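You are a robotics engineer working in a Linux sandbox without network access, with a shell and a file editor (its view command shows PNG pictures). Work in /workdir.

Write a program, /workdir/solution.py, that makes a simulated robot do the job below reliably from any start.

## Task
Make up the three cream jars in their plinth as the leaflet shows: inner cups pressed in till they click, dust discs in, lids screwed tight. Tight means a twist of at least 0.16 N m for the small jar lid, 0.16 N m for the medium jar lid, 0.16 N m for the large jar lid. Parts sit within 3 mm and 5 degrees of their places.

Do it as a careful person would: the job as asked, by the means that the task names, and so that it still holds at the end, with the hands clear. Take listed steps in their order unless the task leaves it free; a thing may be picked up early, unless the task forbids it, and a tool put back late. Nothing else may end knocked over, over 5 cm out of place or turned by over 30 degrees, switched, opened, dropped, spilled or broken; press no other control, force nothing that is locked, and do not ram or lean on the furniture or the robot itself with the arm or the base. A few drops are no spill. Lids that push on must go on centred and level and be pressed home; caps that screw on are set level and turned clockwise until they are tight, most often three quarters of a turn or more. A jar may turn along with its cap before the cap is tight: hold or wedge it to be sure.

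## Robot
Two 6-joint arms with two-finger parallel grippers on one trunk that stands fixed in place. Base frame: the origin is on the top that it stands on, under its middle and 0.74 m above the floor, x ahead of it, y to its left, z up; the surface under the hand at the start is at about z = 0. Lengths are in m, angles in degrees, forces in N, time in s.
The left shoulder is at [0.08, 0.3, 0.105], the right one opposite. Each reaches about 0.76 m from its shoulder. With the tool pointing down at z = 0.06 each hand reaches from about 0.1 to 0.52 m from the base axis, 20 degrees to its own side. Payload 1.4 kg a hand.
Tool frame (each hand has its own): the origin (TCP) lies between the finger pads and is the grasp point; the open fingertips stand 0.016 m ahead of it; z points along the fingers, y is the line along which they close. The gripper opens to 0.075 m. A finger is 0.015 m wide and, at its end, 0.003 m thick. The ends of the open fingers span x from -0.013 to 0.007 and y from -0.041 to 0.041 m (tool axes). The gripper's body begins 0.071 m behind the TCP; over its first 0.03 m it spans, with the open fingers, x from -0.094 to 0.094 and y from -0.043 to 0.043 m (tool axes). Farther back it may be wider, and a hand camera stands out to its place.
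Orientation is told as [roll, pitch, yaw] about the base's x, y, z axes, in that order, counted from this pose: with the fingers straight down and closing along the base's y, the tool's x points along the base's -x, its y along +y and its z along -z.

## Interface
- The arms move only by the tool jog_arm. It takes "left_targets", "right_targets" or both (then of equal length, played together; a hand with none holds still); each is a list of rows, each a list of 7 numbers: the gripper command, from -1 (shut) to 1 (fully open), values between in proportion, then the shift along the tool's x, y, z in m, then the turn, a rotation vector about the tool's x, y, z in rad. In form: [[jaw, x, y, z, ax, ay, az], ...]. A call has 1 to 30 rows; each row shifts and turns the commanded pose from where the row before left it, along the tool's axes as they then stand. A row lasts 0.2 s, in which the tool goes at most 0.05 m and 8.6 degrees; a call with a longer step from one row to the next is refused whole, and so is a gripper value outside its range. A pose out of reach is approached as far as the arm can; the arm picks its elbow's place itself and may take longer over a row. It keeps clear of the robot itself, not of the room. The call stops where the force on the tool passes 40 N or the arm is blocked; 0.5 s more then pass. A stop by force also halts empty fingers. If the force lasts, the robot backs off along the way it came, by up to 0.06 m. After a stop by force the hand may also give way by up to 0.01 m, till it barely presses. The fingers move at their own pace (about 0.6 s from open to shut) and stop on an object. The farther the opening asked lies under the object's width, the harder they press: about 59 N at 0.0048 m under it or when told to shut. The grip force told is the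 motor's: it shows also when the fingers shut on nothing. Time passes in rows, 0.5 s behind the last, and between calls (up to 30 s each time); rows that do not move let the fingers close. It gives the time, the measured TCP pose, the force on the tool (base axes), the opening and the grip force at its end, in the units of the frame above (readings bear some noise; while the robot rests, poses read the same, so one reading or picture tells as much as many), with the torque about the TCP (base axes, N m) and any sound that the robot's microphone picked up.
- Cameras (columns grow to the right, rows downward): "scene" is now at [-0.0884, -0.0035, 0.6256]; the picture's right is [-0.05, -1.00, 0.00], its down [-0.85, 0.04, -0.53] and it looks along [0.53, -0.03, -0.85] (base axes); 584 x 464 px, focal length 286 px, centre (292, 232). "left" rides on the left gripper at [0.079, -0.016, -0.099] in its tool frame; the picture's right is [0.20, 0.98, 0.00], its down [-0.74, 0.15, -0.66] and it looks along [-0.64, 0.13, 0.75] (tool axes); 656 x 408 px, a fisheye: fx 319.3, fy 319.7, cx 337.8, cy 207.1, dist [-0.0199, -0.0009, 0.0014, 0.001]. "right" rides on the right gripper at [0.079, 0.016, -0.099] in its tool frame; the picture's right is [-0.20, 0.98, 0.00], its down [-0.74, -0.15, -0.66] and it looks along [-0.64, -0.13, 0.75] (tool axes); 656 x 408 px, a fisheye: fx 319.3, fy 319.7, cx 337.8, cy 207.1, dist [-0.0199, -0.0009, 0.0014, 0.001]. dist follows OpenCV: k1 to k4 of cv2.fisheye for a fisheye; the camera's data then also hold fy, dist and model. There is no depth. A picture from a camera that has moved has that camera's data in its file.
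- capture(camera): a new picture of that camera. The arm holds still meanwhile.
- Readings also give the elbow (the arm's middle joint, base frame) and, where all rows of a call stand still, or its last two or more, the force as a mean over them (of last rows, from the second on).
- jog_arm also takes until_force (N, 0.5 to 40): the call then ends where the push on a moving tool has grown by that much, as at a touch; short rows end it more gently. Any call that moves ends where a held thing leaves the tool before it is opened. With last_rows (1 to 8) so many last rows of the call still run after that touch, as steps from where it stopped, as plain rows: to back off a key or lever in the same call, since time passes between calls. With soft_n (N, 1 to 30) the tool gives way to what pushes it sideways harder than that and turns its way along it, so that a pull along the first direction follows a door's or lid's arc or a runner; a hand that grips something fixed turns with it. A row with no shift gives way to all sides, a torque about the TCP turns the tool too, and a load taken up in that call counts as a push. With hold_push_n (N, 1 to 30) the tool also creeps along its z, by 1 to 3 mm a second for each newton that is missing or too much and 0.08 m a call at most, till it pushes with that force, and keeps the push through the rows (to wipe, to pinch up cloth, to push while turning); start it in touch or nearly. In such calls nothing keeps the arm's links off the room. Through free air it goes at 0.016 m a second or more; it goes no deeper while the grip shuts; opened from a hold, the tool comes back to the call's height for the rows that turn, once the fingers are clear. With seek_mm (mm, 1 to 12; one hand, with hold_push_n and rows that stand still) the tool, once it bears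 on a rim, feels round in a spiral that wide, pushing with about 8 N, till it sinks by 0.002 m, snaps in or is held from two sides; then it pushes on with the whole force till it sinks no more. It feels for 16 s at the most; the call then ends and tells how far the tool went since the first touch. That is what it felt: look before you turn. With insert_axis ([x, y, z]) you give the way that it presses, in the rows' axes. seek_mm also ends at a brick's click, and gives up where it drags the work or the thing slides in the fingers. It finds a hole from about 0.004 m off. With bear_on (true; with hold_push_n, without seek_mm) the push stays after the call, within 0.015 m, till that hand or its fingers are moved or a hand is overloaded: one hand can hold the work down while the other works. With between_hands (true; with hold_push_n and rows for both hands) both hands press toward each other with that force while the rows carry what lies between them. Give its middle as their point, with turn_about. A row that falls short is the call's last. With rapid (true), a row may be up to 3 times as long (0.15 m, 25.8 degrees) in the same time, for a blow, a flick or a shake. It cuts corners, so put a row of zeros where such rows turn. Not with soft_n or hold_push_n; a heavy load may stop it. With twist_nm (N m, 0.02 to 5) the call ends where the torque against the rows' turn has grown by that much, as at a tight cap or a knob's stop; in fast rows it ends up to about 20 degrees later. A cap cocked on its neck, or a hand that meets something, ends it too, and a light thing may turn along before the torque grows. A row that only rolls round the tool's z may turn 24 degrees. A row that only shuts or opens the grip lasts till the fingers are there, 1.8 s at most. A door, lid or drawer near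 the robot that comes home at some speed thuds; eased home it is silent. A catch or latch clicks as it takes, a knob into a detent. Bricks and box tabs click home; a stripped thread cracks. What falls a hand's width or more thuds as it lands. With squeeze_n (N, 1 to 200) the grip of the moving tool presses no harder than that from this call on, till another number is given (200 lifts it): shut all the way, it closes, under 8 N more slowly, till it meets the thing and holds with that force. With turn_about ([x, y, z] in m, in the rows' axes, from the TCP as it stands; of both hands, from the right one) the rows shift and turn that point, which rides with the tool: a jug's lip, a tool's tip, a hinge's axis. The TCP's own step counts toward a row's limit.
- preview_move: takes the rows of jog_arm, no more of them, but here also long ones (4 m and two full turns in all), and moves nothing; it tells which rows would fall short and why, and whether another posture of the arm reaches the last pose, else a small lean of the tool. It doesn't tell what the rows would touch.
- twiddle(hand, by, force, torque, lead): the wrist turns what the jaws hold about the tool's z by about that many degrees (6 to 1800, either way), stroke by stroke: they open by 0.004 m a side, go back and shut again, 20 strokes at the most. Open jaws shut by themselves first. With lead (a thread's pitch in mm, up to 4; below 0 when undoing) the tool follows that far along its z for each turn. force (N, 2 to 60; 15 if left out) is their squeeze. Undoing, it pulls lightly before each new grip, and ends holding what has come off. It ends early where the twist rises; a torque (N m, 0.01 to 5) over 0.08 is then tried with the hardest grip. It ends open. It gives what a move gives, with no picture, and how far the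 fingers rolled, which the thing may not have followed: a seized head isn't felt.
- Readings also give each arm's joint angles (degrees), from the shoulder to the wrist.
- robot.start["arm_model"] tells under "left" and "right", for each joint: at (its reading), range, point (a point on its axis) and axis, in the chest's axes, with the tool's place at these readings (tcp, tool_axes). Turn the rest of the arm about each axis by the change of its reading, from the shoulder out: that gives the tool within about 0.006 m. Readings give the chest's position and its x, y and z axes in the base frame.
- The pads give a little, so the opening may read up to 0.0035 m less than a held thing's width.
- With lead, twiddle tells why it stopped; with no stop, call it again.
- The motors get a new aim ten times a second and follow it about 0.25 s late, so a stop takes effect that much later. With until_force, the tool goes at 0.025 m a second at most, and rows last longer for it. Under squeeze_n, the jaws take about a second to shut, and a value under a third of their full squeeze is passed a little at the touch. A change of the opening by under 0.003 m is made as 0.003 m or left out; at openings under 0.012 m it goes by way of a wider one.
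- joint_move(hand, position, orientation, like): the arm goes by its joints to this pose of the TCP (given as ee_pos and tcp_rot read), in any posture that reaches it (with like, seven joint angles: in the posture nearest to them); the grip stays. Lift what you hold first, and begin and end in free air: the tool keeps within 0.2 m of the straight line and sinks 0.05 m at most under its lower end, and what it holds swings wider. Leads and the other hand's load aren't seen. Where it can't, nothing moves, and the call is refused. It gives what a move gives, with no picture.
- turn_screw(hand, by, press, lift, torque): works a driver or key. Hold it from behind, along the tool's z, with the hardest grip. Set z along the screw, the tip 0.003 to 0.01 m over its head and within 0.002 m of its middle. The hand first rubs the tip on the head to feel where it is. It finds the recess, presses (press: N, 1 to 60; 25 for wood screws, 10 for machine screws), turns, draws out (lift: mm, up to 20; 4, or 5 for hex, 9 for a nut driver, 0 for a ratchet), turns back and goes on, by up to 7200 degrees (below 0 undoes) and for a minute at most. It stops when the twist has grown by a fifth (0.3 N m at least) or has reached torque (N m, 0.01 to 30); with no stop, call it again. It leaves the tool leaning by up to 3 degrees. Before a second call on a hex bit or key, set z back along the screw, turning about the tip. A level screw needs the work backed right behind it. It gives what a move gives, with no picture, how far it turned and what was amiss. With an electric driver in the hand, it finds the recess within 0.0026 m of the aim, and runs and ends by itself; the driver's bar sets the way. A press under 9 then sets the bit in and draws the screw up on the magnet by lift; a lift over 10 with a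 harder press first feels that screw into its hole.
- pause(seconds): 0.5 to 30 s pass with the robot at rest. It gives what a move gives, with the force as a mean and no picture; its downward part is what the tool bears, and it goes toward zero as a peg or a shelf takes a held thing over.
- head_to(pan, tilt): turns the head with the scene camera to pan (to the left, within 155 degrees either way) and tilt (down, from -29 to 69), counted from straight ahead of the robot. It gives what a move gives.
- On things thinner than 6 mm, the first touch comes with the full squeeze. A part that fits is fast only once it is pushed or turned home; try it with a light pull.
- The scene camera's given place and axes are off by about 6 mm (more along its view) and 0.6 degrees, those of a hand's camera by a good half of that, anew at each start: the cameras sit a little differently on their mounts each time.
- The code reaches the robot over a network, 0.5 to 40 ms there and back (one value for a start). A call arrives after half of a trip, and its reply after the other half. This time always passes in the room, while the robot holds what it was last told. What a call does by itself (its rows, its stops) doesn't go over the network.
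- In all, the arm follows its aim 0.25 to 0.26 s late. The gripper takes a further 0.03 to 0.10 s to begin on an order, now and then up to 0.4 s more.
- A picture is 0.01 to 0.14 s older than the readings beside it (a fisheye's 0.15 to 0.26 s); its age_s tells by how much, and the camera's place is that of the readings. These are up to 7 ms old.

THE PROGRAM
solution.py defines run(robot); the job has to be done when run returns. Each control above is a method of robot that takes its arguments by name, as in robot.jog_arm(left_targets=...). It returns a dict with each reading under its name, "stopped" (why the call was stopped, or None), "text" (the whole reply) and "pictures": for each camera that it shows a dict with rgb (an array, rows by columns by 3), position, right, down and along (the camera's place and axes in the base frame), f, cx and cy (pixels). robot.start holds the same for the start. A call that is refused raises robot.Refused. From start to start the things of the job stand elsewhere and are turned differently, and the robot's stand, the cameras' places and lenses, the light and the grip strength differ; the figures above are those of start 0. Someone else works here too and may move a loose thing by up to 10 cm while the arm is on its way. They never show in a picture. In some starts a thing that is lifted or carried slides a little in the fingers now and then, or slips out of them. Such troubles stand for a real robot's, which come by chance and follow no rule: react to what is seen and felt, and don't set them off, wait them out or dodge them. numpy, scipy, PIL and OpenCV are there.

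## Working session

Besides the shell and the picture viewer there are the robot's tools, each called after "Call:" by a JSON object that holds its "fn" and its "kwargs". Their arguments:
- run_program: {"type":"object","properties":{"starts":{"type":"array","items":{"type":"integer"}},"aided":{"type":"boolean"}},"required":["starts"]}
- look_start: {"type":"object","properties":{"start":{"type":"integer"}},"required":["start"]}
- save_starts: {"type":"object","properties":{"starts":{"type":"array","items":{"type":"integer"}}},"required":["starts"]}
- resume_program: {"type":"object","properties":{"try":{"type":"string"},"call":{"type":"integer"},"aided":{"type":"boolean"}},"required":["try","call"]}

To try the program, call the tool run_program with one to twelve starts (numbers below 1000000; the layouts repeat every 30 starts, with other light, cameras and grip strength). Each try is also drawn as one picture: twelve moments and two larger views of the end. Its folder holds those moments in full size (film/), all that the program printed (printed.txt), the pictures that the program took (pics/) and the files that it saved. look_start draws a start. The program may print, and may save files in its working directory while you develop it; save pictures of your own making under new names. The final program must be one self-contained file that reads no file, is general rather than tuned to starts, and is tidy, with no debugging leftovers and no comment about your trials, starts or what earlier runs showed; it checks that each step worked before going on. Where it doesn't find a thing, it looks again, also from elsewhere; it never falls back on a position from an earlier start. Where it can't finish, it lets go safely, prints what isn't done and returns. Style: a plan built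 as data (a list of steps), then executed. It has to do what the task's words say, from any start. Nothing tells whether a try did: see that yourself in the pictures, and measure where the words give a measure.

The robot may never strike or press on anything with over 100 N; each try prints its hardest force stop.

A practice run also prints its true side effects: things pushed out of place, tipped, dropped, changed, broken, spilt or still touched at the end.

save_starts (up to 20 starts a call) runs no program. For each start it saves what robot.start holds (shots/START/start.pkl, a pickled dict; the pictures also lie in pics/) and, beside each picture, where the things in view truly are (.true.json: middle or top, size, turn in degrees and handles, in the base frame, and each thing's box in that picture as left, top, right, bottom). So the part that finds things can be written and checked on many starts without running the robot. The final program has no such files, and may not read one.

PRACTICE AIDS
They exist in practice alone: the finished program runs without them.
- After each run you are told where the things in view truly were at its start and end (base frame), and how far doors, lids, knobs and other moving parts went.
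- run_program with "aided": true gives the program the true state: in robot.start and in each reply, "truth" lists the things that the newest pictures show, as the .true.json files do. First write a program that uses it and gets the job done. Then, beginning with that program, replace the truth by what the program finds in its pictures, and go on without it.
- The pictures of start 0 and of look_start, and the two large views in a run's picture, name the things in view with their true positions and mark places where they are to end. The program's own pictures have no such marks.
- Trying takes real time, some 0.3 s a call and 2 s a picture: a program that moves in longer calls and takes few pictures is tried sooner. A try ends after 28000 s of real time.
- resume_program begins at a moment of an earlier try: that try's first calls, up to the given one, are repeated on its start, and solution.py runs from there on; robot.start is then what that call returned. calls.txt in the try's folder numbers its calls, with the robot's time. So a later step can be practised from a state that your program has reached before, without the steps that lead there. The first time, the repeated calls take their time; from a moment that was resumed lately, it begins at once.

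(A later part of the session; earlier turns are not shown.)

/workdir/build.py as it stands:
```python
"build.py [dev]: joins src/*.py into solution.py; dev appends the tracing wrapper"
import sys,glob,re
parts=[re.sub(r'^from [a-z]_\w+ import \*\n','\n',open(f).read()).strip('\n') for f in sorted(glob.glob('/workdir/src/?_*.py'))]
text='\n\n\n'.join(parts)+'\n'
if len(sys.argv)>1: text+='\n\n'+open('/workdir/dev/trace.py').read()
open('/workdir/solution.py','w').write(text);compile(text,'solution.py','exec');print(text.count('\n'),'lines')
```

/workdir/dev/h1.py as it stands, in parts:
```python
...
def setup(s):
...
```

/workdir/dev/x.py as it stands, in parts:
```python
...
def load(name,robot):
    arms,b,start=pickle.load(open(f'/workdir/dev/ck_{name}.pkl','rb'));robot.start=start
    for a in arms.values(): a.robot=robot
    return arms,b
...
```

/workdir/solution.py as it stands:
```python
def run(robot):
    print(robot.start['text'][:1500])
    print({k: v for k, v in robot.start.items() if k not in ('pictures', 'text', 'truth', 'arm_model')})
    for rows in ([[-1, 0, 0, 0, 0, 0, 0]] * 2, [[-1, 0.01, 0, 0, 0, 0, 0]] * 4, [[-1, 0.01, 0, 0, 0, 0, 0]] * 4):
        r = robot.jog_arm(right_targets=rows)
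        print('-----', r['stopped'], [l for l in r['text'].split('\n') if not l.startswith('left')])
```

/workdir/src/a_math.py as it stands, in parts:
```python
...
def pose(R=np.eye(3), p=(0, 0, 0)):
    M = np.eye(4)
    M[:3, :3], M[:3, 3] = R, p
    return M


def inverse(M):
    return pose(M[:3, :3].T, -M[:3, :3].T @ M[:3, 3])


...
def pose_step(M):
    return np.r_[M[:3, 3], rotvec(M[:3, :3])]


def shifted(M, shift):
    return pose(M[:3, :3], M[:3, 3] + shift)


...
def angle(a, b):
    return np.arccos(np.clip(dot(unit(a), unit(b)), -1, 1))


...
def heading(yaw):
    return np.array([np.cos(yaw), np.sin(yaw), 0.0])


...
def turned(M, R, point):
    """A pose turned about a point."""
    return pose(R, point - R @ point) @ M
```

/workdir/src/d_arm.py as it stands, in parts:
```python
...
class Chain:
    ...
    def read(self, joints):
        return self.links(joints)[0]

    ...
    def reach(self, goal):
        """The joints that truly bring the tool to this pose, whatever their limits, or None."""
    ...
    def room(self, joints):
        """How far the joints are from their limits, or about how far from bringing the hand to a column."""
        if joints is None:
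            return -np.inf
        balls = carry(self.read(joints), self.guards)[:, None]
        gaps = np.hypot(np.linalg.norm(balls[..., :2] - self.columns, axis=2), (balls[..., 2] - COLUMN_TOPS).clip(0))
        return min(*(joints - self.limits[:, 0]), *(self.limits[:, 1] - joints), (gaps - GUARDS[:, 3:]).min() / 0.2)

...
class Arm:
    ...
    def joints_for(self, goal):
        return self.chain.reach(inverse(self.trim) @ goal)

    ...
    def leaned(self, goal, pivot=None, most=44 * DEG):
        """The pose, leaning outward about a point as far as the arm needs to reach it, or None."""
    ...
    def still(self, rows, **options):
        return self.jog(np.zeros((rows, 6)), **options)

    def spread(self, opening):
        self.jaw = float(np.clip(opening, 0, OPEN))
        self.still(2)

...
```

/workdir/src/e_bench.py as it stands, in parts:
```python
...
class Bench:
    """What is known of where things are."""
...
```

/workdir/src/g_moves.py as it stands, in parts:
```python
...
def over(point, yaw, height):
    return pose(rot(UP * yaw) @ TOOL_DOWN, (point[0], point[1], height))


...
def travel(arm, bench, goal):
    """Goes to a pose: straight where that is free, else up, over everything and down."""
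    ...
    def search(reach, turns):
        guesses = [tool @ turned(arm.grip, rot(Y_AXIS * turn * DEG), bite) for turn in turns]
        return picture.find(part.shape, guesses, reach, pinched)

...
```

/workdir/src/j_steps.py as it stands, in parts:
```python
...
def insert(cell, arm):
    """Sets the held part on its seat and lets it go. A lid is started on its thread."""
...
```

Call:
{"fn": "resume_program", "kwargs": {"try": "021_start28", "call": 454, "aided": true}}

```text
start 28: the program ran to its end; ended at 554 s after 3 calls; force stops 0; side effects: jars large disc is still touched; picture: runs/022_start28/film.png
truly, at the start (base frame, m): small outer jar middle [0.183, 0.25, 0.023], turned 129.0 degrees; small dust disc middle [0.255, -0.078, 0.016], turned -34.0 degrees; medium outer jar middle [0.408, 0.246, 0.03], turned 79.0 degrees; medium dust disc middle [0.465, -0.099, 0.016], turned -178.0 degrees; large outer jar middle [0.303, 0.294, 0.031], turned 165.0 degrees; large dust disc middle [0.461, -0.001, 0.016], turned 31.0 degrees; small inner cup middle [0.243, 0.151, 0.025], turned -59.0 degrees; small jar lid middle [0.261, -0.3, 0.018], turned -107.0 degrees; medium inner cup middle [0.147, -0.101, 0.02], turned 60.0 degrees; medium jar lid middle [0.526, -0.233, 0.013], turned -162.0 degrees; large inner cup middle [0.119, 0.036, 0.021], turned 75.0 degrees; large jar lid middle [0.4, -0.356, 0.013], turned -140.0 degrees; jar plinth middle [0.343, 0.045, 0.02], turned -90.0 degrees; kit board middle [0.345, 0.045, 0.004], turned -90.0 degrees; cream jar leaflet middle [0.615, 0.11, 0.133], turned -90.0 degrees; teal t-shirt middle [0.447, 0.568, 0.044], its own corners (two of the hem, then the upper outer ends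) [[0.353, 0.559, 0.004], [0.457, 0.587, 0.002], [0.366, 0.439, 0.012], [0.378, 0.627, 0.001]], the middle of its top edge [0.557, 0.535, 0.004], 12% lying open
truly, at the end (base frame, m): small outer jar middle [0.347, 0.129, 0.041], turned 90.0 degrees; small dust disc middle [0.255, -0.078, 0.016], turned -34.0 degrees; medium outer jar middle [0.348, 0.053, 0.044], turned 90.0 degrees; medium dust disc middle [0.465, -0.099, 0.016], turned -178.0 degrees; large outer jar middle [0.349, -0.031, 0.045], turned 180.0 degrees; large dust disc middle [0.487, 0.019, 0.138], turned 31.0 degrees; small inner cup middle [0.347, 0.129, 0.045], turned -38.0 degrees; medium inner cup middle [0.348, 0.053, 0.047], turned 20.0 degrees; medium jar lid middle [0.526, -0.233, 0.013], turned -162.0 degrees; large inner cup middle [0.349, -0.031, 0.049], turned 108.0 degrees; large jar lid middle [0.4, -0.356, 0.013], turned -140.0 degrees; cream jar leaflet middle [0.615, 0.11, 0.133], turned -90.0 degrees; jar plinth middle [0.343, 0.045, 0.02], turned -90.0 degrees; kit board middle [0.345, 0.045, 0.004], turned -90.0 degrees; teal t-shirt middle [0.447, 0.568, 0.044], its own corners (two of the hem, then the upper outer ends) [[0.353, 0.559, 0.004], [0.457, 0.587, 0.002], [0.366, 0.439, 0.012], [0.378, 0.627, 0.001]], the middle of its top edge [0.557, 0.535, 0.004], 12% lying open
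: 0.0024, 'right_finger_force': 21.8, 'right_joint angles': [37.2, 63.0, 0.0, 1.8, 86.0, 89.6, 5.1], 'right_elbow': [0.263, -0.1459, 0.2249], 'right hand out of reach, approached as far as the arm can': 'row 1 (row 1: joint 3, 4 at its end (1 is at the shoulder); short by 0.032 m and 2.0 degrees)', "right joints allow a turn about the tool's z of": [10.0, -20.0], 'chest position': [-0.0, 0.0, 0.1051], 'chest axes': [[1.0, 0.0, 0.0], [0.0, 1.0, 0.0], [0.0, 0.0, 1.0]], 'head pan, tilt': [-7.3, 53.0]}
----- None ['time: 552.5', 'right_ee_pos: [0.4794, 0.0248, 0.1525]', 'right_tcp_rot: [3.2, -29.1, 31.4]', 'right_ft_force: [-2.4, -3.0, -3.3]', 'right_mean force: [-2.48, -1.7, -2.81]', 'right_moment: [0.0, 0.0, -0.01]', 'right_gripper_width: 0.0024', 'right_finger_force: 21.5', 'right_joint angles: [37.2, 63.0, 0.0, 1.8, 86.0, 89.6, 5.1]', 'right_elbow: [0.263, -0.1459, 0.2249]', "right joints allow a turn about the tool's z of: [10.0, -20.0]", 'chest position: [-0.0, 0.0, 0.1051]', 'chest axes: [[1.0, 0.0, 0.0], [0.0, 1.0, 0.0], [0.0, 0.0, 1.0]]', 'head pan, tilt: [-7.3, 53.0]']
----- None ['time: 553.2', 'right_ee_pos: [0.4806, 0.0257, 0.1659]', 'right_tcp_rot: [3.5, -31.4, 31.2]', 'right_ft_force: [-2.1, -1.4, -0.8]', 'right_moment: [-0.02, -0.04, -0.03]', 'right_gripper_width: 0.0024', 'right_finger_force: 21.8', 'right_joint angles: [37.2, 62.5, 0.0, 0.0, 86.0, 89.6, 5.1]', 'right_elbow: [0.262, -0.146, 0.2272]', 'right hand out of reach, approached as far as the arm can: row 1 (row 1: joint 3, 4 at its end (1 is at the shoulder); short by 0.01 m and 0.0 degrees)', "right joints allow a turn about the tool's z of: [10.0, -20.0]", 'chest position: [-0.0, 0.0, 0.1051]', 'chest axes: [[1.0, 0.0, 0.0], [0.0, 1.0, 0.0], [0.0, 0.0, 1.0]]', 'head pan, tilt: [-7.3, 53.0]']
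----- None ['time: 553.9', 'right_ee_pos: [0.4801, 0.0255, 0.1636]', 'right_tcp_rot: [3.5, -30.9, 31.3]', 'right_ft_force: [-0.1, -1.6, -1.2]', 'right_moment: [0.03, -0.04, -0.01]', 'right_gripper_width: 0.0024', 'right_finger_force: 21.8', 'right_joint angles: [37.2, 62.5, 0.0, 0.5, 86.0, 89.6, 5.1]', 'right_elbow: [0.262, -0.146, 0.2272]', 'right hand out of reach, approached as far as the arm can: row 1 (row 1: joint 3, 4 at its end (1 is at the shoulder); short by 0.009 m and 0.0 degrees)', "right joints allow a turn about the tool's z of: [10.0, -20.0]", 'chest position: [-0.0, 0.0, 0.1051]', 'chest axes: [[1.0, 0.0, 0.0], [0.0, 1.0, 0.0], [0.0, 0.0, 1.0]]', 'head pan, tilt: [-7.3, 53.0]']
```

```bash
cd /workdir && cat > dev/exp_preview2.py <<'E'
import pickle, time
def run(robot):
    arm = Arm(robot, 'right'); bench = Bench()
    travel(arm, bench, over(np.array([0.26, -0.12, 0]), 0.7, 0.14))
    arm.chain.columns = arm.chain.columns + 10
    out = []
    for y in (-0.22, -0.17, -0.12, -0.06, 0.0, 0.06, 0.12, 0.17):
      for z in (0.018, 0.07):
        for ax, lean in ((0, 0), (1, 30), (1, -30), (0, 16), (0, -16)):
            if z > 0.05 and lean: continue
            for yaw in range(-30, 211, 30):
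                marks = []
                for x in np.arange(0.26, -0.015, -0.01):
                    g = over(np.array([x, y, 0]), yaw * DEG, z) @ pose(rot(np.eye(3)[ax] * lean * DEG))
                    j = arm.chain.reach(g)
                    if arm.chain.room(j) > 1 * DEG: marks.append(arm.chain.read(j)); first = j if len(marks) == 1 else first
                    elif marks: break
                if len(marks) < 2: continue
                marks = [arm.chain.read((arm.joints + first) / 2)] + marks
                rows = [[1, *map(float, pose_step(inverse(a) @ b))] for a, b in zip([arm.read] + marks, marks)]
                try: text = robot.preview_move(right_targets=rows)['text']
                except robot.Refused as e: text = 'REFUSED ' + str(e)
                out.append((y, z, ax, lean, yaw, marks, text))
    pickle.dump(out, open('preview.pkl', 'wb'))
    print(len(out), out[30][-1])
E
python3 build.py && cat dev/exp_preview2.py >> solution.py
```

```text
2136 lines
```

Call:
{"fn": "run_program", "kwargs": {"starts": [0], "aided": true}}

```text
start 0: the program ran to its end; ended at 27 s after 393 calls; force stops 0; side effects: none; picture: runs/023_start0/film.png
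truly, at the start (base frame, m): small outer jar middle [0.176, 0.179, 0.023], turned 132.0 degrees; small dust disc middle [0.277, -0.178, 0.016], turned -53.0 degrees; medium outer jar middle [0.437, 0.176, 0.03], turned -159.0 degrees; medium dust disc middle [0.456, 0.05, 0.016], turned -158.0 degrees; large outer jar middle [0.272, 0.302, 0.031], turned -157.0 degrees; large dust disc middle [0.45, -0.161, 0.016], turned -65.0 degrees; small inner cup middle [0.454, 0.246, 0.025], turned 109.0 degrees; small jar lid middle [0.195, -0.305, 0.018], turned -171.0 degrees; medium inner cup middle [0.17, -0.059, 0.02], turned -12.0 degrees; medium jar lid middle [0.335, -0.281, 0.021], turned -90.0 degrees; large inner cup middle [0.195, -0.127, 0.027], turned 0.0 degrees; large jar lid middle [0.43, -0.348, 0.019], turned 0.0 degrees; teal t-shirt middle [0.447, 0.518, 0.044], its own corners (two of the hem, then the upper outer ends) [[0.353, 0.509, 0.004], [0.457, 0.537, 0.002], [0.366, 0.389, 0.012], [0.378, 0.577, 0.001]], the middle of its top edge [0.557, 0.485, 0.004], 12% lying open; jar plinth middle [0.343, -0.005, 0.02], turned -90.0 degrees; kit board middle [0.345, -0.005, 0.004], turned -90.0 degrees; cream jar leaflet middle [0.612, 0.005, 0.133], turned -90.0 degrees
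truly, at the end (base frame, m): small outer jar middle [0.176, 0.179, 0.023], turned 132.0 degrees; small dust disc middle [0.277, -0.178, 0.016], turned -53.0 degrees; medium outer jar middle [0.437, 0.176, 0.03], turned -159.0 degrees; medium dust disc middle [0.456, 0.05, 0.016], turned -158.0 degrees; large outer jar middle [0.272, 0.302, 0.031], turned -157.0 degrees; large dust disc middle [0.45, -0.161, 0.016], turned -65.0 degrees; small inner cup middle [0.454, 0.246, 0.025], turned 109.0 degrees; small jar lid middle [0.195, -0.305, 0.018], turned -171.0 degrees; medium inner cup middle [0.17, -0.059, 0.02], turned -12.0 degrees; medium jar lid middle [0.335, -0.281, 0.021], turned -90.0 degrees; large inner cup middle [0.195, -0.127, 0.027], turned 0.0 degrees; large jar lid middle [0.43, -0.348, 0.019], turned 0.0 degrees; jar plinth middle [0.343, -0.005, 0.02], turned -90.0 degrees; kit board middle [0.345, -0.005, 0.004], turned -90.0 degrees; teal t-shirt middle [0.447, 0.518, 0.044], its own corners (two of the hem, then the upper outer ends) [[0.353, 0.509, 0.004], [0.457, 0.537, 0.002], [0.366, 0.389, 0.012], [0.378, 0.577, 0.001]], the middle of its top edge [0.557, 0.485, 0.004], 12% lying open; cream jar leaflet middle [0.612, 0.005, 0.133], turned -90.0 degrees
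392 right hand would fall short: row 7, 8, 9, 10, 11, 12, 13, 14, 15, 16, 17, 18, 19, 20, 21, 22, 23, 24, 25, 26, 27, 28, 29 (row 7: the arm would meet the robot's body; short by 0.009 m and 0.0 degrees; no clear posture reaches the last pose from here)
```

```bash
cd /workdir && cat > dev/p2.py <<'E'
import pickle,re,sys,numpy as np
sys.path.insert(0,'src')
from d_arm import *
out=pickle.load(open('runs/023_start0/preview.pkl','rb'))
tab={}
data=[]
for y,z,ax,lean,yaw,marks,text in out:
    m=re.search(r'\(row (\d+): ([^;]*);.*?short by ([\d.]+) m',text)
    if not m: s='%3.0f+'%(marks[-1][0,3]*1e3); data.append((marks[1:],None))
    else:
        k=int(m[1])-1; body='body' in m[2]
        s='%3.0f%s'%(marks[min(k,len(marks)-1)][0,3]*1e3+float(m[3])*1e3,('B' if body else 'j') if k>1 else '?')
        if body and k>1: data.append((marks[1:k],shifted(marks[k],X_AXIS*float(m[3]))))
    tab.setdefault((y,z,ax,lean),{})[yaw]=s
for k,v in tab.items(): print('%5.2f %.3f %d %3d'%k,' '.join(v.get(yaw,'   .') for yaw in range(-30,211,30)))
pickle.dump(data,open('/tmp/body.pkl','wb'))
print({re.search(r'\(row \d+: ([^;]*);',o[-1])[1] for o in out if '(row' in o[-1]})
E
python3 dev/p2.py
```

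```text
-0.22 0.018 0   0 154B 127B 201B 195B 161B 171B 183B 179? 156?
-0.22 0.018 1  30 127B  98B  81B 127B 153B 177B 232B 246? 239?
-0.22 0.018 1 -30 165B 232B 244B 202B 164B 161B 162? 131?  95?
-0.22 0.018 0  16 135B 117B  93B 216B 181B 192B 222? 192? 154?
-0.22 0.018 0 -16 157B 124B 202B 168B 147B 153B 163B 185? 156?
-0.22 0.070 0   0 152B 128B 103B 166B 148B 153B 170B 162? 135?
-0.17 0.018 0   0 137B 111B  85B 160B 139B 141B 153B 163B 133?
-0.17 0.018 1  30 122B 101B  76B  38B  77B 122B 167B 221B 188?
-0.17 0.018 1 -30 152B 136B 228B 207B 149B 144B 136B 117?  59?
-0.17 0.018 0  16 121B 106B  85B  57B 169B 164B 193B 165? 132?
-0.17 0.018 0 -16 148B 112B  85B 149B 109B 119B 125B 142B 130?
-0.17 0.070 0   0 120B 107B  86B  56B  99B 120B 122B 108B 104?
-0.12 0.018 0   0  68B -13+   4B  44B  84B  51B  79B -13+  85?
-0.12 0.018 1  30  78B -13+  20B  68B 118B 138B 153B -13+ 178?
-0.12 0.018 1 -30 131B  27+ -13+ 179B 130B  62B  -9B -13+    .
-0.12 0.018 0  16  57B  29B  31B  75B 102B  85B  67B 169B  93?
-0.12 0.018 0 -16 104B  88B -13+  22B  67B  54B  84B  99B  91B
-0.12 0.070 0   0  28+ -12+ -12+  19B  13B  38B  51B -12+ -12+
-0.06 0.018 0   0  89B  61B  82B  90B 103B 132B 115B 127B 123?
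-0.06 0.018 1  30  32B  57B  73B  91B 116B 164B 168B 165B 167?
-0.06 0.018 1 -30 145B 164B  96B  88B  84B  28B  49B  72B    .
-0.06 0.018 0  16  64B 109B  93B 109B 122B 143B 111B 122B  98?
-0.06 0.018 0 -16  89B  58B  75B  78B  88B 117B 115B 128B 142?
-0.06 0.070 0   0  72B  39B  59B  63B  75B 108B  85B 103B  65B
 0.00 0.018 0   0  73B 101B  95B  95B 105B 119B 144B 128B 125?
 0.00 0.018 1  30  67B  45B  64B  88B    . 134B 183B 177B 172?
 0.00 0.018 1 -30 137+ 172B 134B 111B 106B 103B  88B  61B    .
 0.00 0.018 0  16  73B  53B 124B 106B 123B 141B 149B 121B 108?
 0.00 0.018 0 -16  79B 103B  69B  90B  96B 103B 134B 128B 133?
 0.00 0.070 0   0  48B  83B  78B  71B  82B  94B 122B 101B 107?
 0.06 0.018 0   0  81B  59B  36B  83B  32B  87B 100B 128B 134?
 0.06 0.018 1  30  72B  54B  28B    .    .    . 125B 171B 176?
 0.06 0.018 1 -30 137+  77B 165B 107B  91B  89B  83B  72B    .
 0.06 0.018 0  16  72B  57B  36B 107B  63B 104B 135B 131B 133?
 0.06 0.018 0 -16  94B  61B  88B  51B   2B  74B  81B 121B 124?
 0.06 0.070 0   0  55B  37B  12B  64B  15B  44B  56B 103B  93?
 0.12 0.018 0   0  47+ -13+  73B 113B -13+  78B 116B -13+ 126?
 0.12 0.018 1  30  14B  12B    .    .    .    . 249j 164B 181?
 0.12 0.018 1 -30 198B  -7B  -8B 124B  64B   0B -13+ -13+    .
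 0.12 0.018 0  16  54B    .    . 173j 178B  14B  14B  82B 146?
 0.12 0.018 0 -16  57+  11B -13+ -13+  64j 108?    .    . 104?
 0.12 0.070 0   0  48+ -12+ -12+ -12+ -12+ -12+ -12+ -12+ -12+
 0.17 0.018 0   0  87B 112B 136j 132?    . 177? 208j 192j 115?
 0.17 0.018 1  30  77B 104?    .    .    .    .    . 258j 147?
 0.17 0.018 1 -30    . 202B 154B 139B 136B  78B 113j 127B    .
 0.17 0.018 0  16    .    .    .    .    . 225j 157j 143B  99?
 0.17 0.018 0 -16  88B 108B 124B 127B    .    .    .    .    .
 0.17 0.070 0   0  87B 110?    .    .    .    .    . 199?  83?
{'the arm would meet the other arm', "the arm would meet the robot's body"}
```

```bash
cd /workdir && ls runs/*/preview.pkl && cat > dev/p3.py <<'E'
import pickle,re,sys,numpy as np
sys.path.insert(0,'src')
from g_moves import *
np.set_printoptions(precision=0,suppress=True,linewidth=200)
out=pickle.load(open('runs/023_start0/preview.pkl','rb'))
free,edge=[],[]
def add(marks,text,skip):
    m=re.search(r'\(row (\d+): ([^;]*);.*?short by ([\d.]+) m',text)
    if not m: free.extend(marks[skip:]); return
    k=int(m[1])-1
    if k>skip and k<len(marks):
        free.extend(marks[skip:k][-6:])
        if 'body' in m[2]: edge.append(shifted(marks[k],X_AXIS*min(.01,float(m[3]))))
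for y,z,ax,lean,yaw,marks,text in out: add(marks,text,1)
n1=len(edge)
base=np.array([.06,-.3,0])
for z,lean,yaw,t,_ in pickle.load(open('runs/020_start0/preview.pkl','rb')):
    marks=[]
    for r in np.arange(0.25,0.055,-0.01):
        g=over(base+r*heading(0),yaw*DEG,z); marks.append(turned(g,rot(np.cross(heading(0),UP)*lean*DEG),g[:3,3]))
    add(marks,t['text'],0)
free,edge=np.array(free),np.array(edge); print(len(free),len(edge),n1)
pickle.dump((free,edge),open('/tmp/body.pkl','wb'))
def segd(P,a,b):
    d=b-a; t=np.clip((P-a)@d/(d@d+1e-12),0,1); return np.linalg.norm(P-a-t[...,None]*d,axis=-1)
def gaps(x,M,K):
    H=x[:4*K].reshape(K,4); B=x[4*K:]
    P=np.einsum('nij,kj->nki',M[:,:3,:3],H[:,:3])+M[:,None,:3,3]
    P=P.copy(); P[...,1]=-np.abs(P[...,1])
    g=[segd(P,np.array([.06,-.3,-.1]),np.array([.06,-.3,B[0]]))-B[1],
       segd(P,np.array([B[2],B[3],B[4]]),np.array([B[2],-.3,B[4]]))-B[5],
       segd(P,np.array([B[6],0,-.1]),np.array([B[6],0,B[7]]))-B[8],
       segd(P,np.array([B[9],0,0]),np.array([B[9],0,.6]))-B[10]]
    return np.array(g)-H[:,3]
def res(x,K):
    return np.r_[gaps(x,edge,K).min((0,2)),gaps(x,free,K).min((0,2)).clip(None,0),(x-x0)*.02]*1e3
rng=np.random.default_rng(int(sys.argv[1]));best=None
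for K in (4,5,6):
  best=None
  for it in range(6):
    H=[[.09,.016,-.095,.04],[-.02,0,-.06,.06],[-.05,0,-.15,.06],[0,0,-.01,.03],[-.07,0,-.07,.04],[0.05,0,-.07,.04]][:K]
    x0=np.r_[np.ravel(H),.1,.05,.06,-.2,0.0,.04,0,.02,.06,-.02,.03]
    r=least_squares(res,x0+rng.normal(0,.012,len(x0)),args=(K,),loss='soft_l1',f_scale=3,max_nfev=40)
    if best is None or r.cost<best.cost: best=r
  x=best.x; e=gaps(x,edge,K).min((0,2))*1e3; f=gaps(x,free,K).min((0,2))*1e3
  print(K,'cost %.0f'%best.cost,'edge pct',np.percentile(e,[2,10,50,90,98]),'free<-3',(f<-3).sum(),'<-10',(f<-10).sum()); print(x[:4*K].reshape(K,4)*1e3,x[4*K:]*1e3,flush=True)
E
OMP_NUM_THREADS=1 timeout 550 python3 dev/p3.py 0
```

```text
runs/020_start0/preview.pkl
runs/023_start0/preview.pkl
3701 466 296
4 cost 6113 edge pct [-11.  -3.   1.  11.  35.] free<-3 53 <-10 16
[[  98.   20.  -90.   62.]
 [ -34.    1.  -61.  126.]
 [ -11.  -31. -238.  138.]
 [   7.    2.   27.   63.]] [ 111.    4.   73.  -12. -795.  725.  121.   77. -127.   73. -108.]
5 cost 5441 edge pct [-9. -5.  2. 10. 17.] free<-3 72 <-10 7
[[  96.   21.  -94.   17.]
 [ -20.  -32.  -47.   50.]
 [-108.  -33. -158.   21.]
 [  -9.   33.  -44.   44.]
 [ -68.   34.  -57.   45.]] [ 112.   50.   74. -224.   22.   26.    1.   19.   43.   -7.    9.]
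6 cost 4639 edge pct [-10.  -4.   1.   8.  14.] free<-3 64 <-10 5
[[ 98.  21. -94.  18.]
 [-10. -41. -38.  40.]
 [-68.  35. -58.  47.]
 [ -7.  40. -41.  40.]
 [-68. -35. -60.  45.]
 [ 75.  20. -45.   5.]] [ 110.   48.   80. -215.   31.   11.   -1.   24.   40.   -5.    6.]
```

```bash
cd /workdir && python3 - <<'E'
s=open('dev/exp_preview2.py').read()
s=s.replace("    out = []\n","""    out = []
    for actual, asked in ((0.075, 1), (0.075, -0.5), (0.02, 1), (0.02, -0.5)):
        arm.spread(actual); arm.still(3); res = []
        for y, yaw in ((-0.17, 0), (-0.17, 90), (-0.17, 120), (-0.06, 90), (0, 0), (0, 90), (-0.22, 0), (-0.22, 120)):
            js = [arm.chain.reach(over(np.array([x, y, 0]), yaw * DEG, 0.018)) for x in np.arange(0.26, 0.02, -0.01)]
            marks = [arm.chain.read(j) for j in [(arm.joints + js[0]) / 2] + js if j is not None]
            t = robot.preview_move(right_targets=[[asked, *map(float, pose_step(inverse(a) @ b))] for a, b in zip([arm.read] + marks, marks)])['text']
            res.append(t.split('(row ')[-1].replace(": the arm would meet the robot's body; short by", '')[:12])
        print(actual, asked, res)
    return
""")
open('dev/exp_preview3.py','w').write(s)
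E
python3 build.py && cat dev/exp_preview3.py >> solution.py
```

```text
2136 lines
```

Call:
{"fn": "run_program", "kwargs": {"starts": [0], "aided": true}}

```text
start 0: the program ran to its end; ended at 14 s after 41 calls; force stops 0; side effects: none; picture: runs/024_start0/film.png
truly, at the start (base frame, m): small outer jar middle [0.176, 0.179, 0.023], turned 132.0 degrees; small dust disc middle [0.277, -0.178, 0.016], turned -53.0 degrees; medium outer jar middle [0.437, 0.176, 0.03], turned -159.0 degrees; medium dust disc middle [0.456, 0.05, 0.016], turned -158.0 degrees; large outer jar middle [0.272, 0.302, 0.031], turned -157.0 degrees; large dust disc middle [0.45, -0.161, 0.016], turned -65.0 degrees; small inner cup middle [0.454, 0.246, 0.025], turned 109.0 degrees; small jar lid middle [0.195, -0.305, 0.018], turned -171.0 degrees; medium inner cup middle [0.17, -0.059, 0.02], turned -12.0 degrees; medium jar lid middle [0.335, -0.281, 0.021], turned -90.0 degrees; large inner cup middle [0.195, -0.127, 0.027], turned 0.0 degrees; large jar lid middle [0.43, -0.348, 0.019], turned 0.0 degrees; teal t-shirt middle [0.447, 0.518, 0.044], its own corners (two of the hem, then the upper outer ends) [[0.353, 0.509, 0.004], [0.457, 0.537, 0.002], [0.366, 0.389, 0.012], [0.378, 0.577, 0.001]], the middle of its top edge [0.557, 0.485, 0.004], 12% lying open; jar plinth middle [0.343, -0.005, 0.02], turned -90.0 degrees; kit board middle [0.345, -0.005, 0.004], turned -90.0 degrees; cream jar leaflet middle [0.612, 0.005, 0.133], turned -90.0 degrees
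truly, at the end (base frame, m): small outer jar middle [0.176, 0.179, 0.023], turned 132.0 degrees; small dust disc middle [0.277, -0.178, 0.016], turned -53.0 degrees; medium outer jar middle [0.437, 0.176, 0.03], turned -159.0 degrees; medium dust disc middle [0.456, 0.05, 0.016], turned -158.0 degrees; large outer jar middle [0.272, 0.302, 0.031], turned -157.0 degrees; large dust disc middle [0.45, -0.161, 0.016], turned -65.0 degrees; small inner cup middle [0.454, 0.246, 0.025], turned 109.0 degrees; small jar lid middle [0.195, -0.305, 0.018], turned -171.0 degrees; medium inner cup middle [0.17, -0.059, 0.02], turned -12.0 degrees; medium jar lid middle [0.335, -0.281, 0.021], turned -90.0 degrees; large inner cup middle [0.195, -0.127, 0.027], turned 0.0 degrees; large jar lid middle [0.43, -0.348, 0.019], turned 0.0 degrees; jar plinth middle [0.343, -0.005, 0.02], turned -90.0 degrees; kit board middle [0.345, -0.005, 0.004], turned -90.0 degrees; teal t-shirt middle [0.447, 0.518, 0.044], its own corners (two of the hem, then the upper outer ends) [[0.353, 0.509, 0.004], [0.457, 0.537, 0.002], [0.366, 0.389, 0.012], [0.378, 0.577, 0.001]], the middle of its top edge [0.557, 0.485, 0.004], 12% lying open; cream jar leaflet middle [0.612, 0.005, 0.133], turned -90.0 degrees
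0.075 1 ['17 0.005 m a', '15 0.012 m a', '14 0.004 m a', '18 0.006 m a', '18 0.005 m a', '18 0.008 m a', '16 0.011 m a', '11 0.004 m a']
0.075 -0.5 ['17 0.005 m a', '15 0.012 m a', '14 0.004 m a', '18 0.006 m a', '18 0.005 m a', '18 0.009 m a', '16 0.011 m a', '11 0.004 m a']
0.02 1 ['19 0.011 m a', '15 0.012 m a', '19 0.013 m a', '21 0.008 m a', '18 0.006 m a', '21 0.011 m a', '17 0.008 m a', '15 0.01 m an']
0.02 -0.5 ['19 0.011 m a', '15 0.012 m a', '19 0.013 m a', '21 0.008 m a', '18 0.006 m a', '21 0.011 m a', '17 0.008 m a', '15 0.01 m an']
```

```bash
cd /workdir && cat runs/024_start0/printed.txt
```

```text
0.075 1 ['17 0.005 m a', '15 0.012 m a', '14 0.004 m a', '18 0.006 m a', '18 0.005 m a', '18 0.008 m a', '16 0.011 m a', '11 0.004 m a']
0.075 -0.5 ['17 0.005 m a', '15 0.012 m a', '14 0.004 m a', '18 0.006 m a', '18 0.005 m a', '18 0.009 m a', '16 0.011 m a', '11 0.004 m a']
0.02 1 ['19 0.011 m a', '15 0.012 m a', '19 0.013 m a', '21 0.008 m a', '18 0.006 m a', '21 0.011 m a', '17 0.008 m a', '15 0.01 m an']
0.02 -0.5 ['19 0.011 m a', '15 0.012 m a', '19 0.013 m a', '21 0.008 m a', '18 0.006 m a', '21 0.011 m a', '17 0.008 m a', '15 0.01 m an']
```

```bash
cd /workdir && sed -e 's/    out = \[\]/    out = []; arm.spread(0.02); arm.still(3)/' -e 's/for y in (-0.22, -0.17, -0.12, -0.06, 0.0, 0.06, 0.12, 0.17)/for y in (-0.36, -0.3, -0.26, -0.22, -0.18, -0.14, -0.06, 0.0, 0.06, 0.17, 0.24)/' -e 's/range(-30, 211, 30)/range(-120, 211, 30)/' -e 's/(0.018, 0.07)/(0.018, 0.06, 0.13)/' dev/exp_preview2.py > dev/exp_preview4.py && python3 build.py && cat dev/exp_preview4.py >> solution.py
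```

```text
2136 lines
```

Call:
{"fn": "run_program", "kwargs": {"starts": [0], "aided": true}}

```text
start 0: the program ran to its end; ended at 47 s after 703 calls; force stops 0; side effects: none; picture: runs/025_start0/film.png
truly, at the start (base frame, m): small outer jar middle [0.176, 0.179, 0.023], turned 132.0 degrees; small dust disc middle [0.277, -0.178, 0.016], turned -53.0 degrees; medium outer jar middle [0.437, 0.176, 0.03], turned -159.0 degrees; medium dust disc middle [0.456, 0.05, 0.016], turned -158.0 degrees; large outer jar middle [0.272, 0.302, 0.031], turned -157.0 degrees; large dust disc middle [0.45, -0.161, 0.016], turned -65.0 degrees; small inner cup middle [0.454, 0.246, 0.025], turned 109.0 degrees; small jar lid middle [0.195, -0.305, 0.018], turned -171.0 degrees; medium inner cup middle [0.17, -0.059, 0.02], turned -12.0 degrees; medium jar lid middle [0.335, -0.281, 0.021], turned -90.0 degrees; large inner cup middle [0.195, -0.127, 0.027], turned 0.0 degrees; large jar lid middle [0.43, -0.348, 0.019], turned 0.0 degrees; teal t-shirt middle [0.447, 0.518, 0.044], its own corners (two of the hem, then the upper outer ends) [[0.353, 0.509, 0.004], [0.457, 0.537, 0.002], [0.366, 0.389, 0.012], [0.378, 0.577, 0.001]], the middle of its top edge [0.557, 0.485, 0.004], 12% lying open; jar plinth middle [0.343, -0.005, 0.02], turned -90.0 degrees; kit board middle [0.345, -0.005, 0.004], turned -90.0 degrees; cream jar leaflet middle [0.612, 0.005, 0.133], turned -90.0 degrees
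truly, at the end (base frame, m): small outer jar middle [0.176, 0.179, 0.023], turned 132.0 degrees; small dust disc middle [0.277, -0.178, 0.016], turned -53.0 degrees; medium outer jar middle [0.437, 0.176, 0.03], turned -159.0 degrees; medium dust disc middle [0.456, 0.05, 0.016], turned -158.0 degrees; large outer jar middle [0.272, 0.302, 0.031], turned -157.0 degrees; large dust disc middle [0.45, -0.161, 0.016], turned -65.0 degrees; small inner cup middle [0.454, 0.246, 0.025], turned 109.0 degrees; small jar lid middle [0.195, -0.305, 0.018], turned -171.0 degrees; medium inner cup middle [0.17, -0.059, 0.02], turned -12.0 degrees; medium jar lid middle [0.335, -0.281, 0.021], turned -90.0 degrees; large inner cup middle [0.195, -0.127, 0.027], turned 0.0 degrees; large jar lid middle [0.43, -0.348, 0.019], turned 0.0 degrees; jar plinth middle [0.343, -0.005, 0.02], turned -90.0 degrees; kit board middle [0.345, -0.005, 0.004], turned -90.0 degrees; teal t-shirt middle [0.447, 0.518, 0.044], its own corners (two of the hem, then the upper outer ends) [[0.353, 0.509, 0.004], [0.457, 0.537, 0.002], [0.366, 0.389, 0.012], [0.378, 0.577, 0.001]], the middle of its top edge [0.557, 0.485, 0.004], 12% lying open; cream jar leaflet middle [0.612, 0.005, 0.133], turned -90.0 degrees
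700 right hand would fall short: row 2, 3, 4 (row 2: the arm would meet the robot's body; short by 0.121 m and 72.0 degrees; no clear posture reaches the last pose from here; it does with the tool turned by [22.0, -13.0, -15.0] degrees about the base axes)
```

```bash
cd /workdir && cat > dev/p4.py <<'E'
import pickle,re,sys,numpy as np
sys.path.insert(0,'src')
from g_moves import *
np.set_printoptions(precision=0,suppress=True,linewidth=200)
out=pickle.load(open('runs/025_start0/preview.pkl','rb'))
free,edge=[],[]
for y,z,ax,lean,yaw,marks,text in out:
    m=re.search(r'\(row (\d+): ([^;]*);.*?short by ([\d.]+) m',text)
    if not m: free.extend(marks[1:][::2]); continue
    k=int(m[1])-1
    if k>1 and k<len(marks):
        free.extend(marks[1:k][-3:])
        if 'body' in m[2]: edge.append(shifted(marks[k],X_AXIS*min(.01,float(m[3]))))
free,edge=np.array(free),np.array(edge); print(len(free),len(edge))
def gaps(x,M,K):
    H=x[:4*K].reshape(K,4); B=x[4*K:]
    P=np.einsum('nij,kj->nki',M[:,:3,:3],H[:,:3])+M[:,None,:3,3]
    P=P.copy(); P[...,1]=np.abs(P[...,1])
    cols=[(.06,.3,B[0],.05),(B[1],B[2],B[3],B[4]),(B[5],0,B[6],B[7]),(B[8],0,.6,B[9])]
    g=[np.hypot(np.hypot(P[...,0]-a,P[...,1]-b),(P[...,2]-t).clip(0))-r for a,b,t,r in cols]
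    return np.array(g)-H[:,3]
def res(x,K):
    return np.r_[gaps(x,edge,K).min((0,2)),2*gaps(x,free,K).min((0,2)).clip(None,0),(x-x0)*.05]*1e3
rng=np.random.default_rng(int(sys.argv[1]));best=None
for K in (3,4,5):
  best=None
  for it in range(5):
    H=[[.098,.02,-.094,.02],[-.01,0,-.04,.045],[-.068,0,-.06,.05],[-.06,0,-.15,.05],[0,0,0,.015]][:K]
    x0=np.r_[np.ravel(H),.11,.07,.215,.02,.02,0,.024,.04,-.005,.01]
    r=least_squares(res,x0+rng.normal(0,.01,len(x0)),args=(K,),loss='soft_l1',f_scale=3,max_nfev=40)
    if best is None or r.cost<best.cost: best=r
  x=best.x; e=gaps(x,edge,K).min((0,2))*1e3; f=gaps(x,free,K).min((0,2))*1e3
  print(K,'cost %.0f'%best.cost,'edge pct',np.percentile(e,[2,10,50,90,98]),'free<-3',(f<-3).sum(),'<-10',(f<-10).sum()); print(x[:4*K].reshape(K,4)*1e3,x[4*K:]*1e3,flush=True)
E
OMP_NUM_THREADS=1 timeout 550 python3 dev/p4.py 0
```

```text
2388 463
3 cost 6485 edge pct [-7. -3.  3. 12. 25.] free<-3 36 <-10 3
[[ 93.  19. -94.  20.]
 [-15.  -1. -45.  53.]
 [-57.   2. -88.  57.]] [116.  53. 238.  47.  35.  -1.  64.  32. -45.  11.]
4 cost 5720 edge pct [-7. -3.  2. 10. 25.] free<-3 36 <-10 3
[[ 95.  19. -90.  19.]
 [-13.  -0. -26.  45.]
 [-57.   2. -83.  57.]
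 [-19.  -2. -80.  58.]] [113.  68. 225.  48.  20.  -3.  54.  36. -45.  12.]
5 cost 5511 edge pct [-7. -3.  2.  9. 20.] free<-3 35 <-10 3
[[  95.   19.  -89.   19.]
 [ -18.   -2.  -78.   57.]
 [ -56.    2.  -81.   56.]
 [-121.  -31. -158.   16.]
 [ -12.   -0.  -23.   43.]] [112.  70. 224.  48.  18.  -3.  53.  37. -43.  11.]
```

```bash
cd /workdir && cat > /tmp/t.py <<'E'
import sys;sys.argv=['x','99','0']
exec(open('/workdir/dev/h1.py').read())
cell=setup(0);a=cell.arms[1]
for z in (.02,.06,.10,.13,.15):
  row=[]
  for r in np.arange(.38,.6,.02):
    g=a.leaned(over(a.base+r*heading(.3),.3,z))
    row.append('   -  ' if g is None else '%2.0f/%-3.0f'%(angle(g[:3,2],-UP)/DEG,a.joints_for(g)[2]/DEG))
  print(z,*row)
print('    ',*['%.2f  '%r for r in np.arange(.38,.6,.02)])
E
python3 /tmp/t.py
```

```text
0.02  0/80   0/72   0/63   0/51   0/35   4/30   8/23  14/33  18/29  22/25  28/35 
0.06  0/73   0/65   0/54   0/40   4/36   8/32  12/27  18/36  22/33  26/31  30/29 
0.1  0/64   0/54   2/46   5/40  10/41  12/28  16/24  22/35  26/33  30/32  34/30 
0.13  2/59   4/52   8/50  10/42  14/40  16/29  20/26  24/24  28/22  34/35  38/35 
0.15  5/57   8/53  10/47  14/45  16/37  20/35  24/34  28/34  32/33  36/33  40/33 
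     0.38   0.40   0.42   0.44   0.46   0.48   0.50   0.52   0.54   0.56   0.58  
```

```bash
cd /workdir && for f in runs/021_start*/log.txt; do grep -B3 -A4 "PLINTH MOVED" $f | cut -c1-190 | sed "s|^|$(echo $f | cut -d/ -f2 | cut -c5-) |"; done; grep -h -B12 -A3 "its place is out of reach" runs/021_start24/log.txt | grep -v "  plinth" | cut -c1-200 | head -40; cat runs/021_start24/printed.txt | head -3
```

```text
start19 390 432    plinth s0.67/61 views 24 [ 1.  -0.  -0.4 -0.1 -0.  -0.3]
start19 390 432   survey ['sdisc', 'scup'] none []
start19 390 432   choose small inner cup [178.8 -29.8  14.7] t88 ['left'] ('left', 'pitch 52', 0.05)
start19 394 437   PLINTH MOVED [345.3 152.9  32. ] 0.8214231498508404
start19 394 437    plinth s0.47/49 views 24 [ 0.1 -0.  -2.6  0.1 -0.2 -0. ]
start19 394 437   poise True small inner cup [182.  -34.5  11.2] t86 s0.72/98  TRUE [169. -38.  15.] t86 y-152.0 [-0.009, 0.038]
start19 400 443   unsettled [-0.3  1.2 -0.3] 0.1
start19 403 448   shut l p[170.8 -14.5  16.1] q6 13 room 33 F[-0.21, 0.86, 0.05] M0.0 w31.3
start19 407 451   PLINTH MOVED [357.6 149.7  32. ] -0.3155649810742592
start19 407 451    plinth s0.70/47 views 24 [-0.1 -0.   0.5  0.1  0.1  0. ]
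start19 407 451   grip True s0.69/69 [-27.7   0.5  28.6] [42.9 -0.3] w31.3
start19 412 459   grip True s0.79/77 [-27.    0.3  27.2] [43.  -0.4] w31.3
start19 412 459   survey ['slid', 'mlid'] none []
put in the small outer jar: its place is out of reach
put in the small dust disc: no hand can get at it
put in the small dust disc: no hand can get at it
```

```bash
cd /workdir && grep -v "  plinth" runs/021_start24/log.txt | awk '/STEP put in the small outer jar/,/DONE put in the small outer jar/' | cut -c1-200; grep -v "  plinth" runs/021_start6/log.txt | awk '/STEP put in the large outer jar/,/DONE put in the large outer jar/' | cut -c1-200;  cat runs/021_start*/printed.txt | grep ":" | sort | uniq -c
```

```text
166 228 STEP put in the small outer jar
166 228   choose small outer jar [70.3 94.  21.1] t97 ['left', 'right'] None
169 234   survey ['mcup', 'sjar'] none []
169 234   choose small outer jar [67.3 93.3 16.9] t0 ['left', 'right'] ('left', 'pitch 0', 0.06)
174 239   poise True small outer jar [67.8 94.  17.6] t0 s0.73/98  TRUE [76. 98. 19.] t0 y117.0 [0.0, 0.038]
178 246   shut l p[68.5 95.1 25.9] q6 20 room 19 F[0.03, 0.1, 0.81] M0.03 w41.7
182 249   grip True s0.71/84 [-0.6  0.5 26.7] [-0.4  0. ] w41.7
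187 254   grip True s0.73/85 [-1.7  0.2 30.4] [4.  0.3] w41.7
187 254   survey ['scup'] none []
196 263   released l p[228.  132.6  86.5] q6 20 room 20 F[-0.3, 0.4, -0.7] M0.02 w57.7
196 263   set down l p[228.  132.6  86.5] q6 20 room 20 F[-0.3, 0.4, -0.7] M0.02 w57.7
198 265   choose small outer jar [225.3 135.1  26.6] t0 ['left', 'right'] ('left', 'pitch 0', 0.06)
202 268   survey ['sjar', 'scup'] none []
202 268   choose small outer jar [225.9 133.8  26.5] t1 ['left', 'right'] ('left', 'pitch 0', 0.06)
206 270   poise True small outer jar [225.4 133.9  27.3] t1 s0.77/102  TRUE [235. 135.  27.] t0 y159.0 [0.008, 0.046]
211 277   shut l p[224.8 134.9  35.3] q6 20 room 28 F[-0.69, 0.47, 0.98] M0.0 w41.7
215 280   grip True s0.83/101 [-0.7  0.5 27.6] [-0.4 -0.2] w41.7
220 286   grip True s0.69/80 [-1.   0.5 27.7] [-0.1 -0.1] w41.7
223 288   grip True s0.77/87 [-0.5  0.1 27.2] [-0.3  0.2] w41.7
223 288   lined [-1.1 -0.5 16.9] tilt 0.5 l p[288.3  27.9  66.9] q6 -37 room 21 F[-0.31, 0.26, 0.48] M0.0 w41.7
233 296   lower True jar [0. 0. 0.] [ 0.4  0.  -1.2] l p[289.6  28.4  48.8] q6 -36 room 25 F[0.39, -1.26, 3.09] M0.02 w41.7
239 301   released l p[289.5  29.1 100.1] q6 -37 room 15 F[-0.4, 0.2, -2.3] M0.02 w53.8
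242 303   seated jar [-0.3  1.5] h0.3 t1.1 s0.75/84  TRUE [298.  29.  41.] t0 y89.0 [0.022, 0.06]
242 303 DONE put in the small outer jar real 380
53 89 STEP put in the large outer jar
53 89   choose large outer jar [376.5 178.3  38.5] t13 ['right'] ('right', 'pitch 8', 0.075)
57 95   survey ['ljar'] none ['scup']
57 95   choose large outer jar [381.5 180.7  30.5] t0 ['right'] ('right', 'pitch 16', 0.075)
61 106   poise True large outer jar [381.7 180.9  30.7] t0 s0.75/104  TRUE [377. 177.  31.] t0 y-18.0 [0.008, 0.054]
70 116   shut r p[380.2 178.5  41.8] q6 99 room 19 F[0.07, 0.04, 0.18] M0.03 w63.1
74 120   take TROUBLE the fingers did not shut on it
76 121   choose large outer jar [381.7 180.9  30.7] t0 ['right'] ('left', 'pitch 0', 0.075)
81 135   survey ['ljar', 'mdisc'] none ['scup']
81 135   choose large outer jar [381.6 180.7  31.8] t0 ['right'] ('left', 'pitch 0', 0.075)
85 145   survey [] none ['ljar', 'scup']
85 145   poise False large outer jar None s0.00/8  TRUE [312. 206.  31.] t0 y-20.0 [0.008, 0.054]
89 156  overview small outer jar [ 91.5 100.2  21.2] t97; medium outer jar [471.6  57.8  25.4] t6; large outer jar [317.9 209.8  30.7] t1; small inner cup [255.5  33.4  25.3] t1; medium inner cup [130
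89 156   choose large outer jar [317.9 209.8  30.7] t1 ['right'] ('left', 'pitch 0', 0.075)
92 167   survey ['scup', 'ljar'] none []
92 167   choose large outer jar [315.8 208.5  31.9] t0 ['right'] ('left', 'pitch 0', 0.075)
96 175   poise True large outer jar [316.2 208.5  31.3] t0 s0.76/100  TRUE [312. 206.  31.] t0 y-20.0 [0.008, 0.054]
106 186   shut l p[316.4 208.3  46.3] q6 -1 room 24 F[0.08, -0.08, -0.3] M0.01 w57.8
110 189   grip True s0.82/101 [ 0.6  0.1 38.4] [-0.4 -0.1] w57.8
115 194   grip True s0.70/84 [ 0.4  0.3 38.7] [-0.4 -0.2] w57.8
115 194   survey ['mcup', 'sdisc'] none []
123 206   released l p[163.3  44.8  85.5] q6 2 room 16 F[0.4, -3.0, -0.2] M0.01 w73.7
123 206   set down l p[163.3  44.8  85.5] q6 2 room 16 F[0.4, -3.0, -0.2] M0.01 w73.7
123 206   choose large outer jar [163.7  45.1  22.6] t0 ['right'] ('right', 'pitch 0', 0.075)
129 220   survey ['ljar', 'scup'] none []
129 220   choose large outer jar [163.5  46.6  22.6] t0 ['right'] ('right', 'pitch 0', 0.075)
133 222   poise True large outer jar [163.4  46.8  22.7] t0 s0.72/98  TRUE [157.  46.  23.] t0 y-61.0 [0.0, 0.046]
138 230   shut r p[162.7  46.   35.7] q6 -44 room 29 F[-0.74, -1.92, 0.24] M-0.03 w57.8
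142 232   grip True s0.80/98 [-1.3  0.2 36.7] [-0.3 -0.1] w57.8
147 239   grip True s0.78/98 [-0.9  0.2 36.4] [-0.4 -0.1] w57.8
153 244   grip True s0.80/97 [-0.9  0.3 36.4] [-0.4 -0.1] w57.8
153 244   lined [ 0.7  0.3 18.3] tilt 0.3 r p[ 355.1 -128.7   77.5] q6 -29 room 22 F[-2.07, -1.44, -1.92] M0.01 w57.8
166 254   lower True jar [0. 0. 0.] [ 0.7 -0.2 -1.9] r p[ 355.  -129.1   57.3] q6 -30 room 27 F[0.36, 0.32, 2.79] M0.02 w57.8
171 259   released r p[ 352.7 -129.7  104.8] q6 -29 room 16 F[0.5, 0.4, -2.3] M0.02 w69.9
174 261   seated jar [-0.8 -0.5] h-0.8 t0.2 s0.76/87  TRUE [ 347. -131.   45.] t0 y-90.0 [0.022, 0.068]
174 261 DONE put in the large outer jar real 347
      1 Not done: put in the large dust disc; put on the large jar lid; screw the large jar lid tight
      1 Not done: put in the small dust disc; put on the small jar lid; screw the small jar lid tight
      1 Not done: put on the small jar lid; screw the small jar lid tight
      4 put in the large dust disc: it is nowhere to be seen
      2 put in the large dust disc: no hand can get at it
      1 put in the large outer jar: the fingers did not shut on it
      7 put in the small dust disc: no hand can get at it
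      1 put in the small outer jar: its place is out of reach
      1 put on the large jar lid: it has slid askew in the fingers
      1 put on the large jar lid: it slipped out of the fingers
      6 put on the small jar lid: it is nowhere to be seen
```

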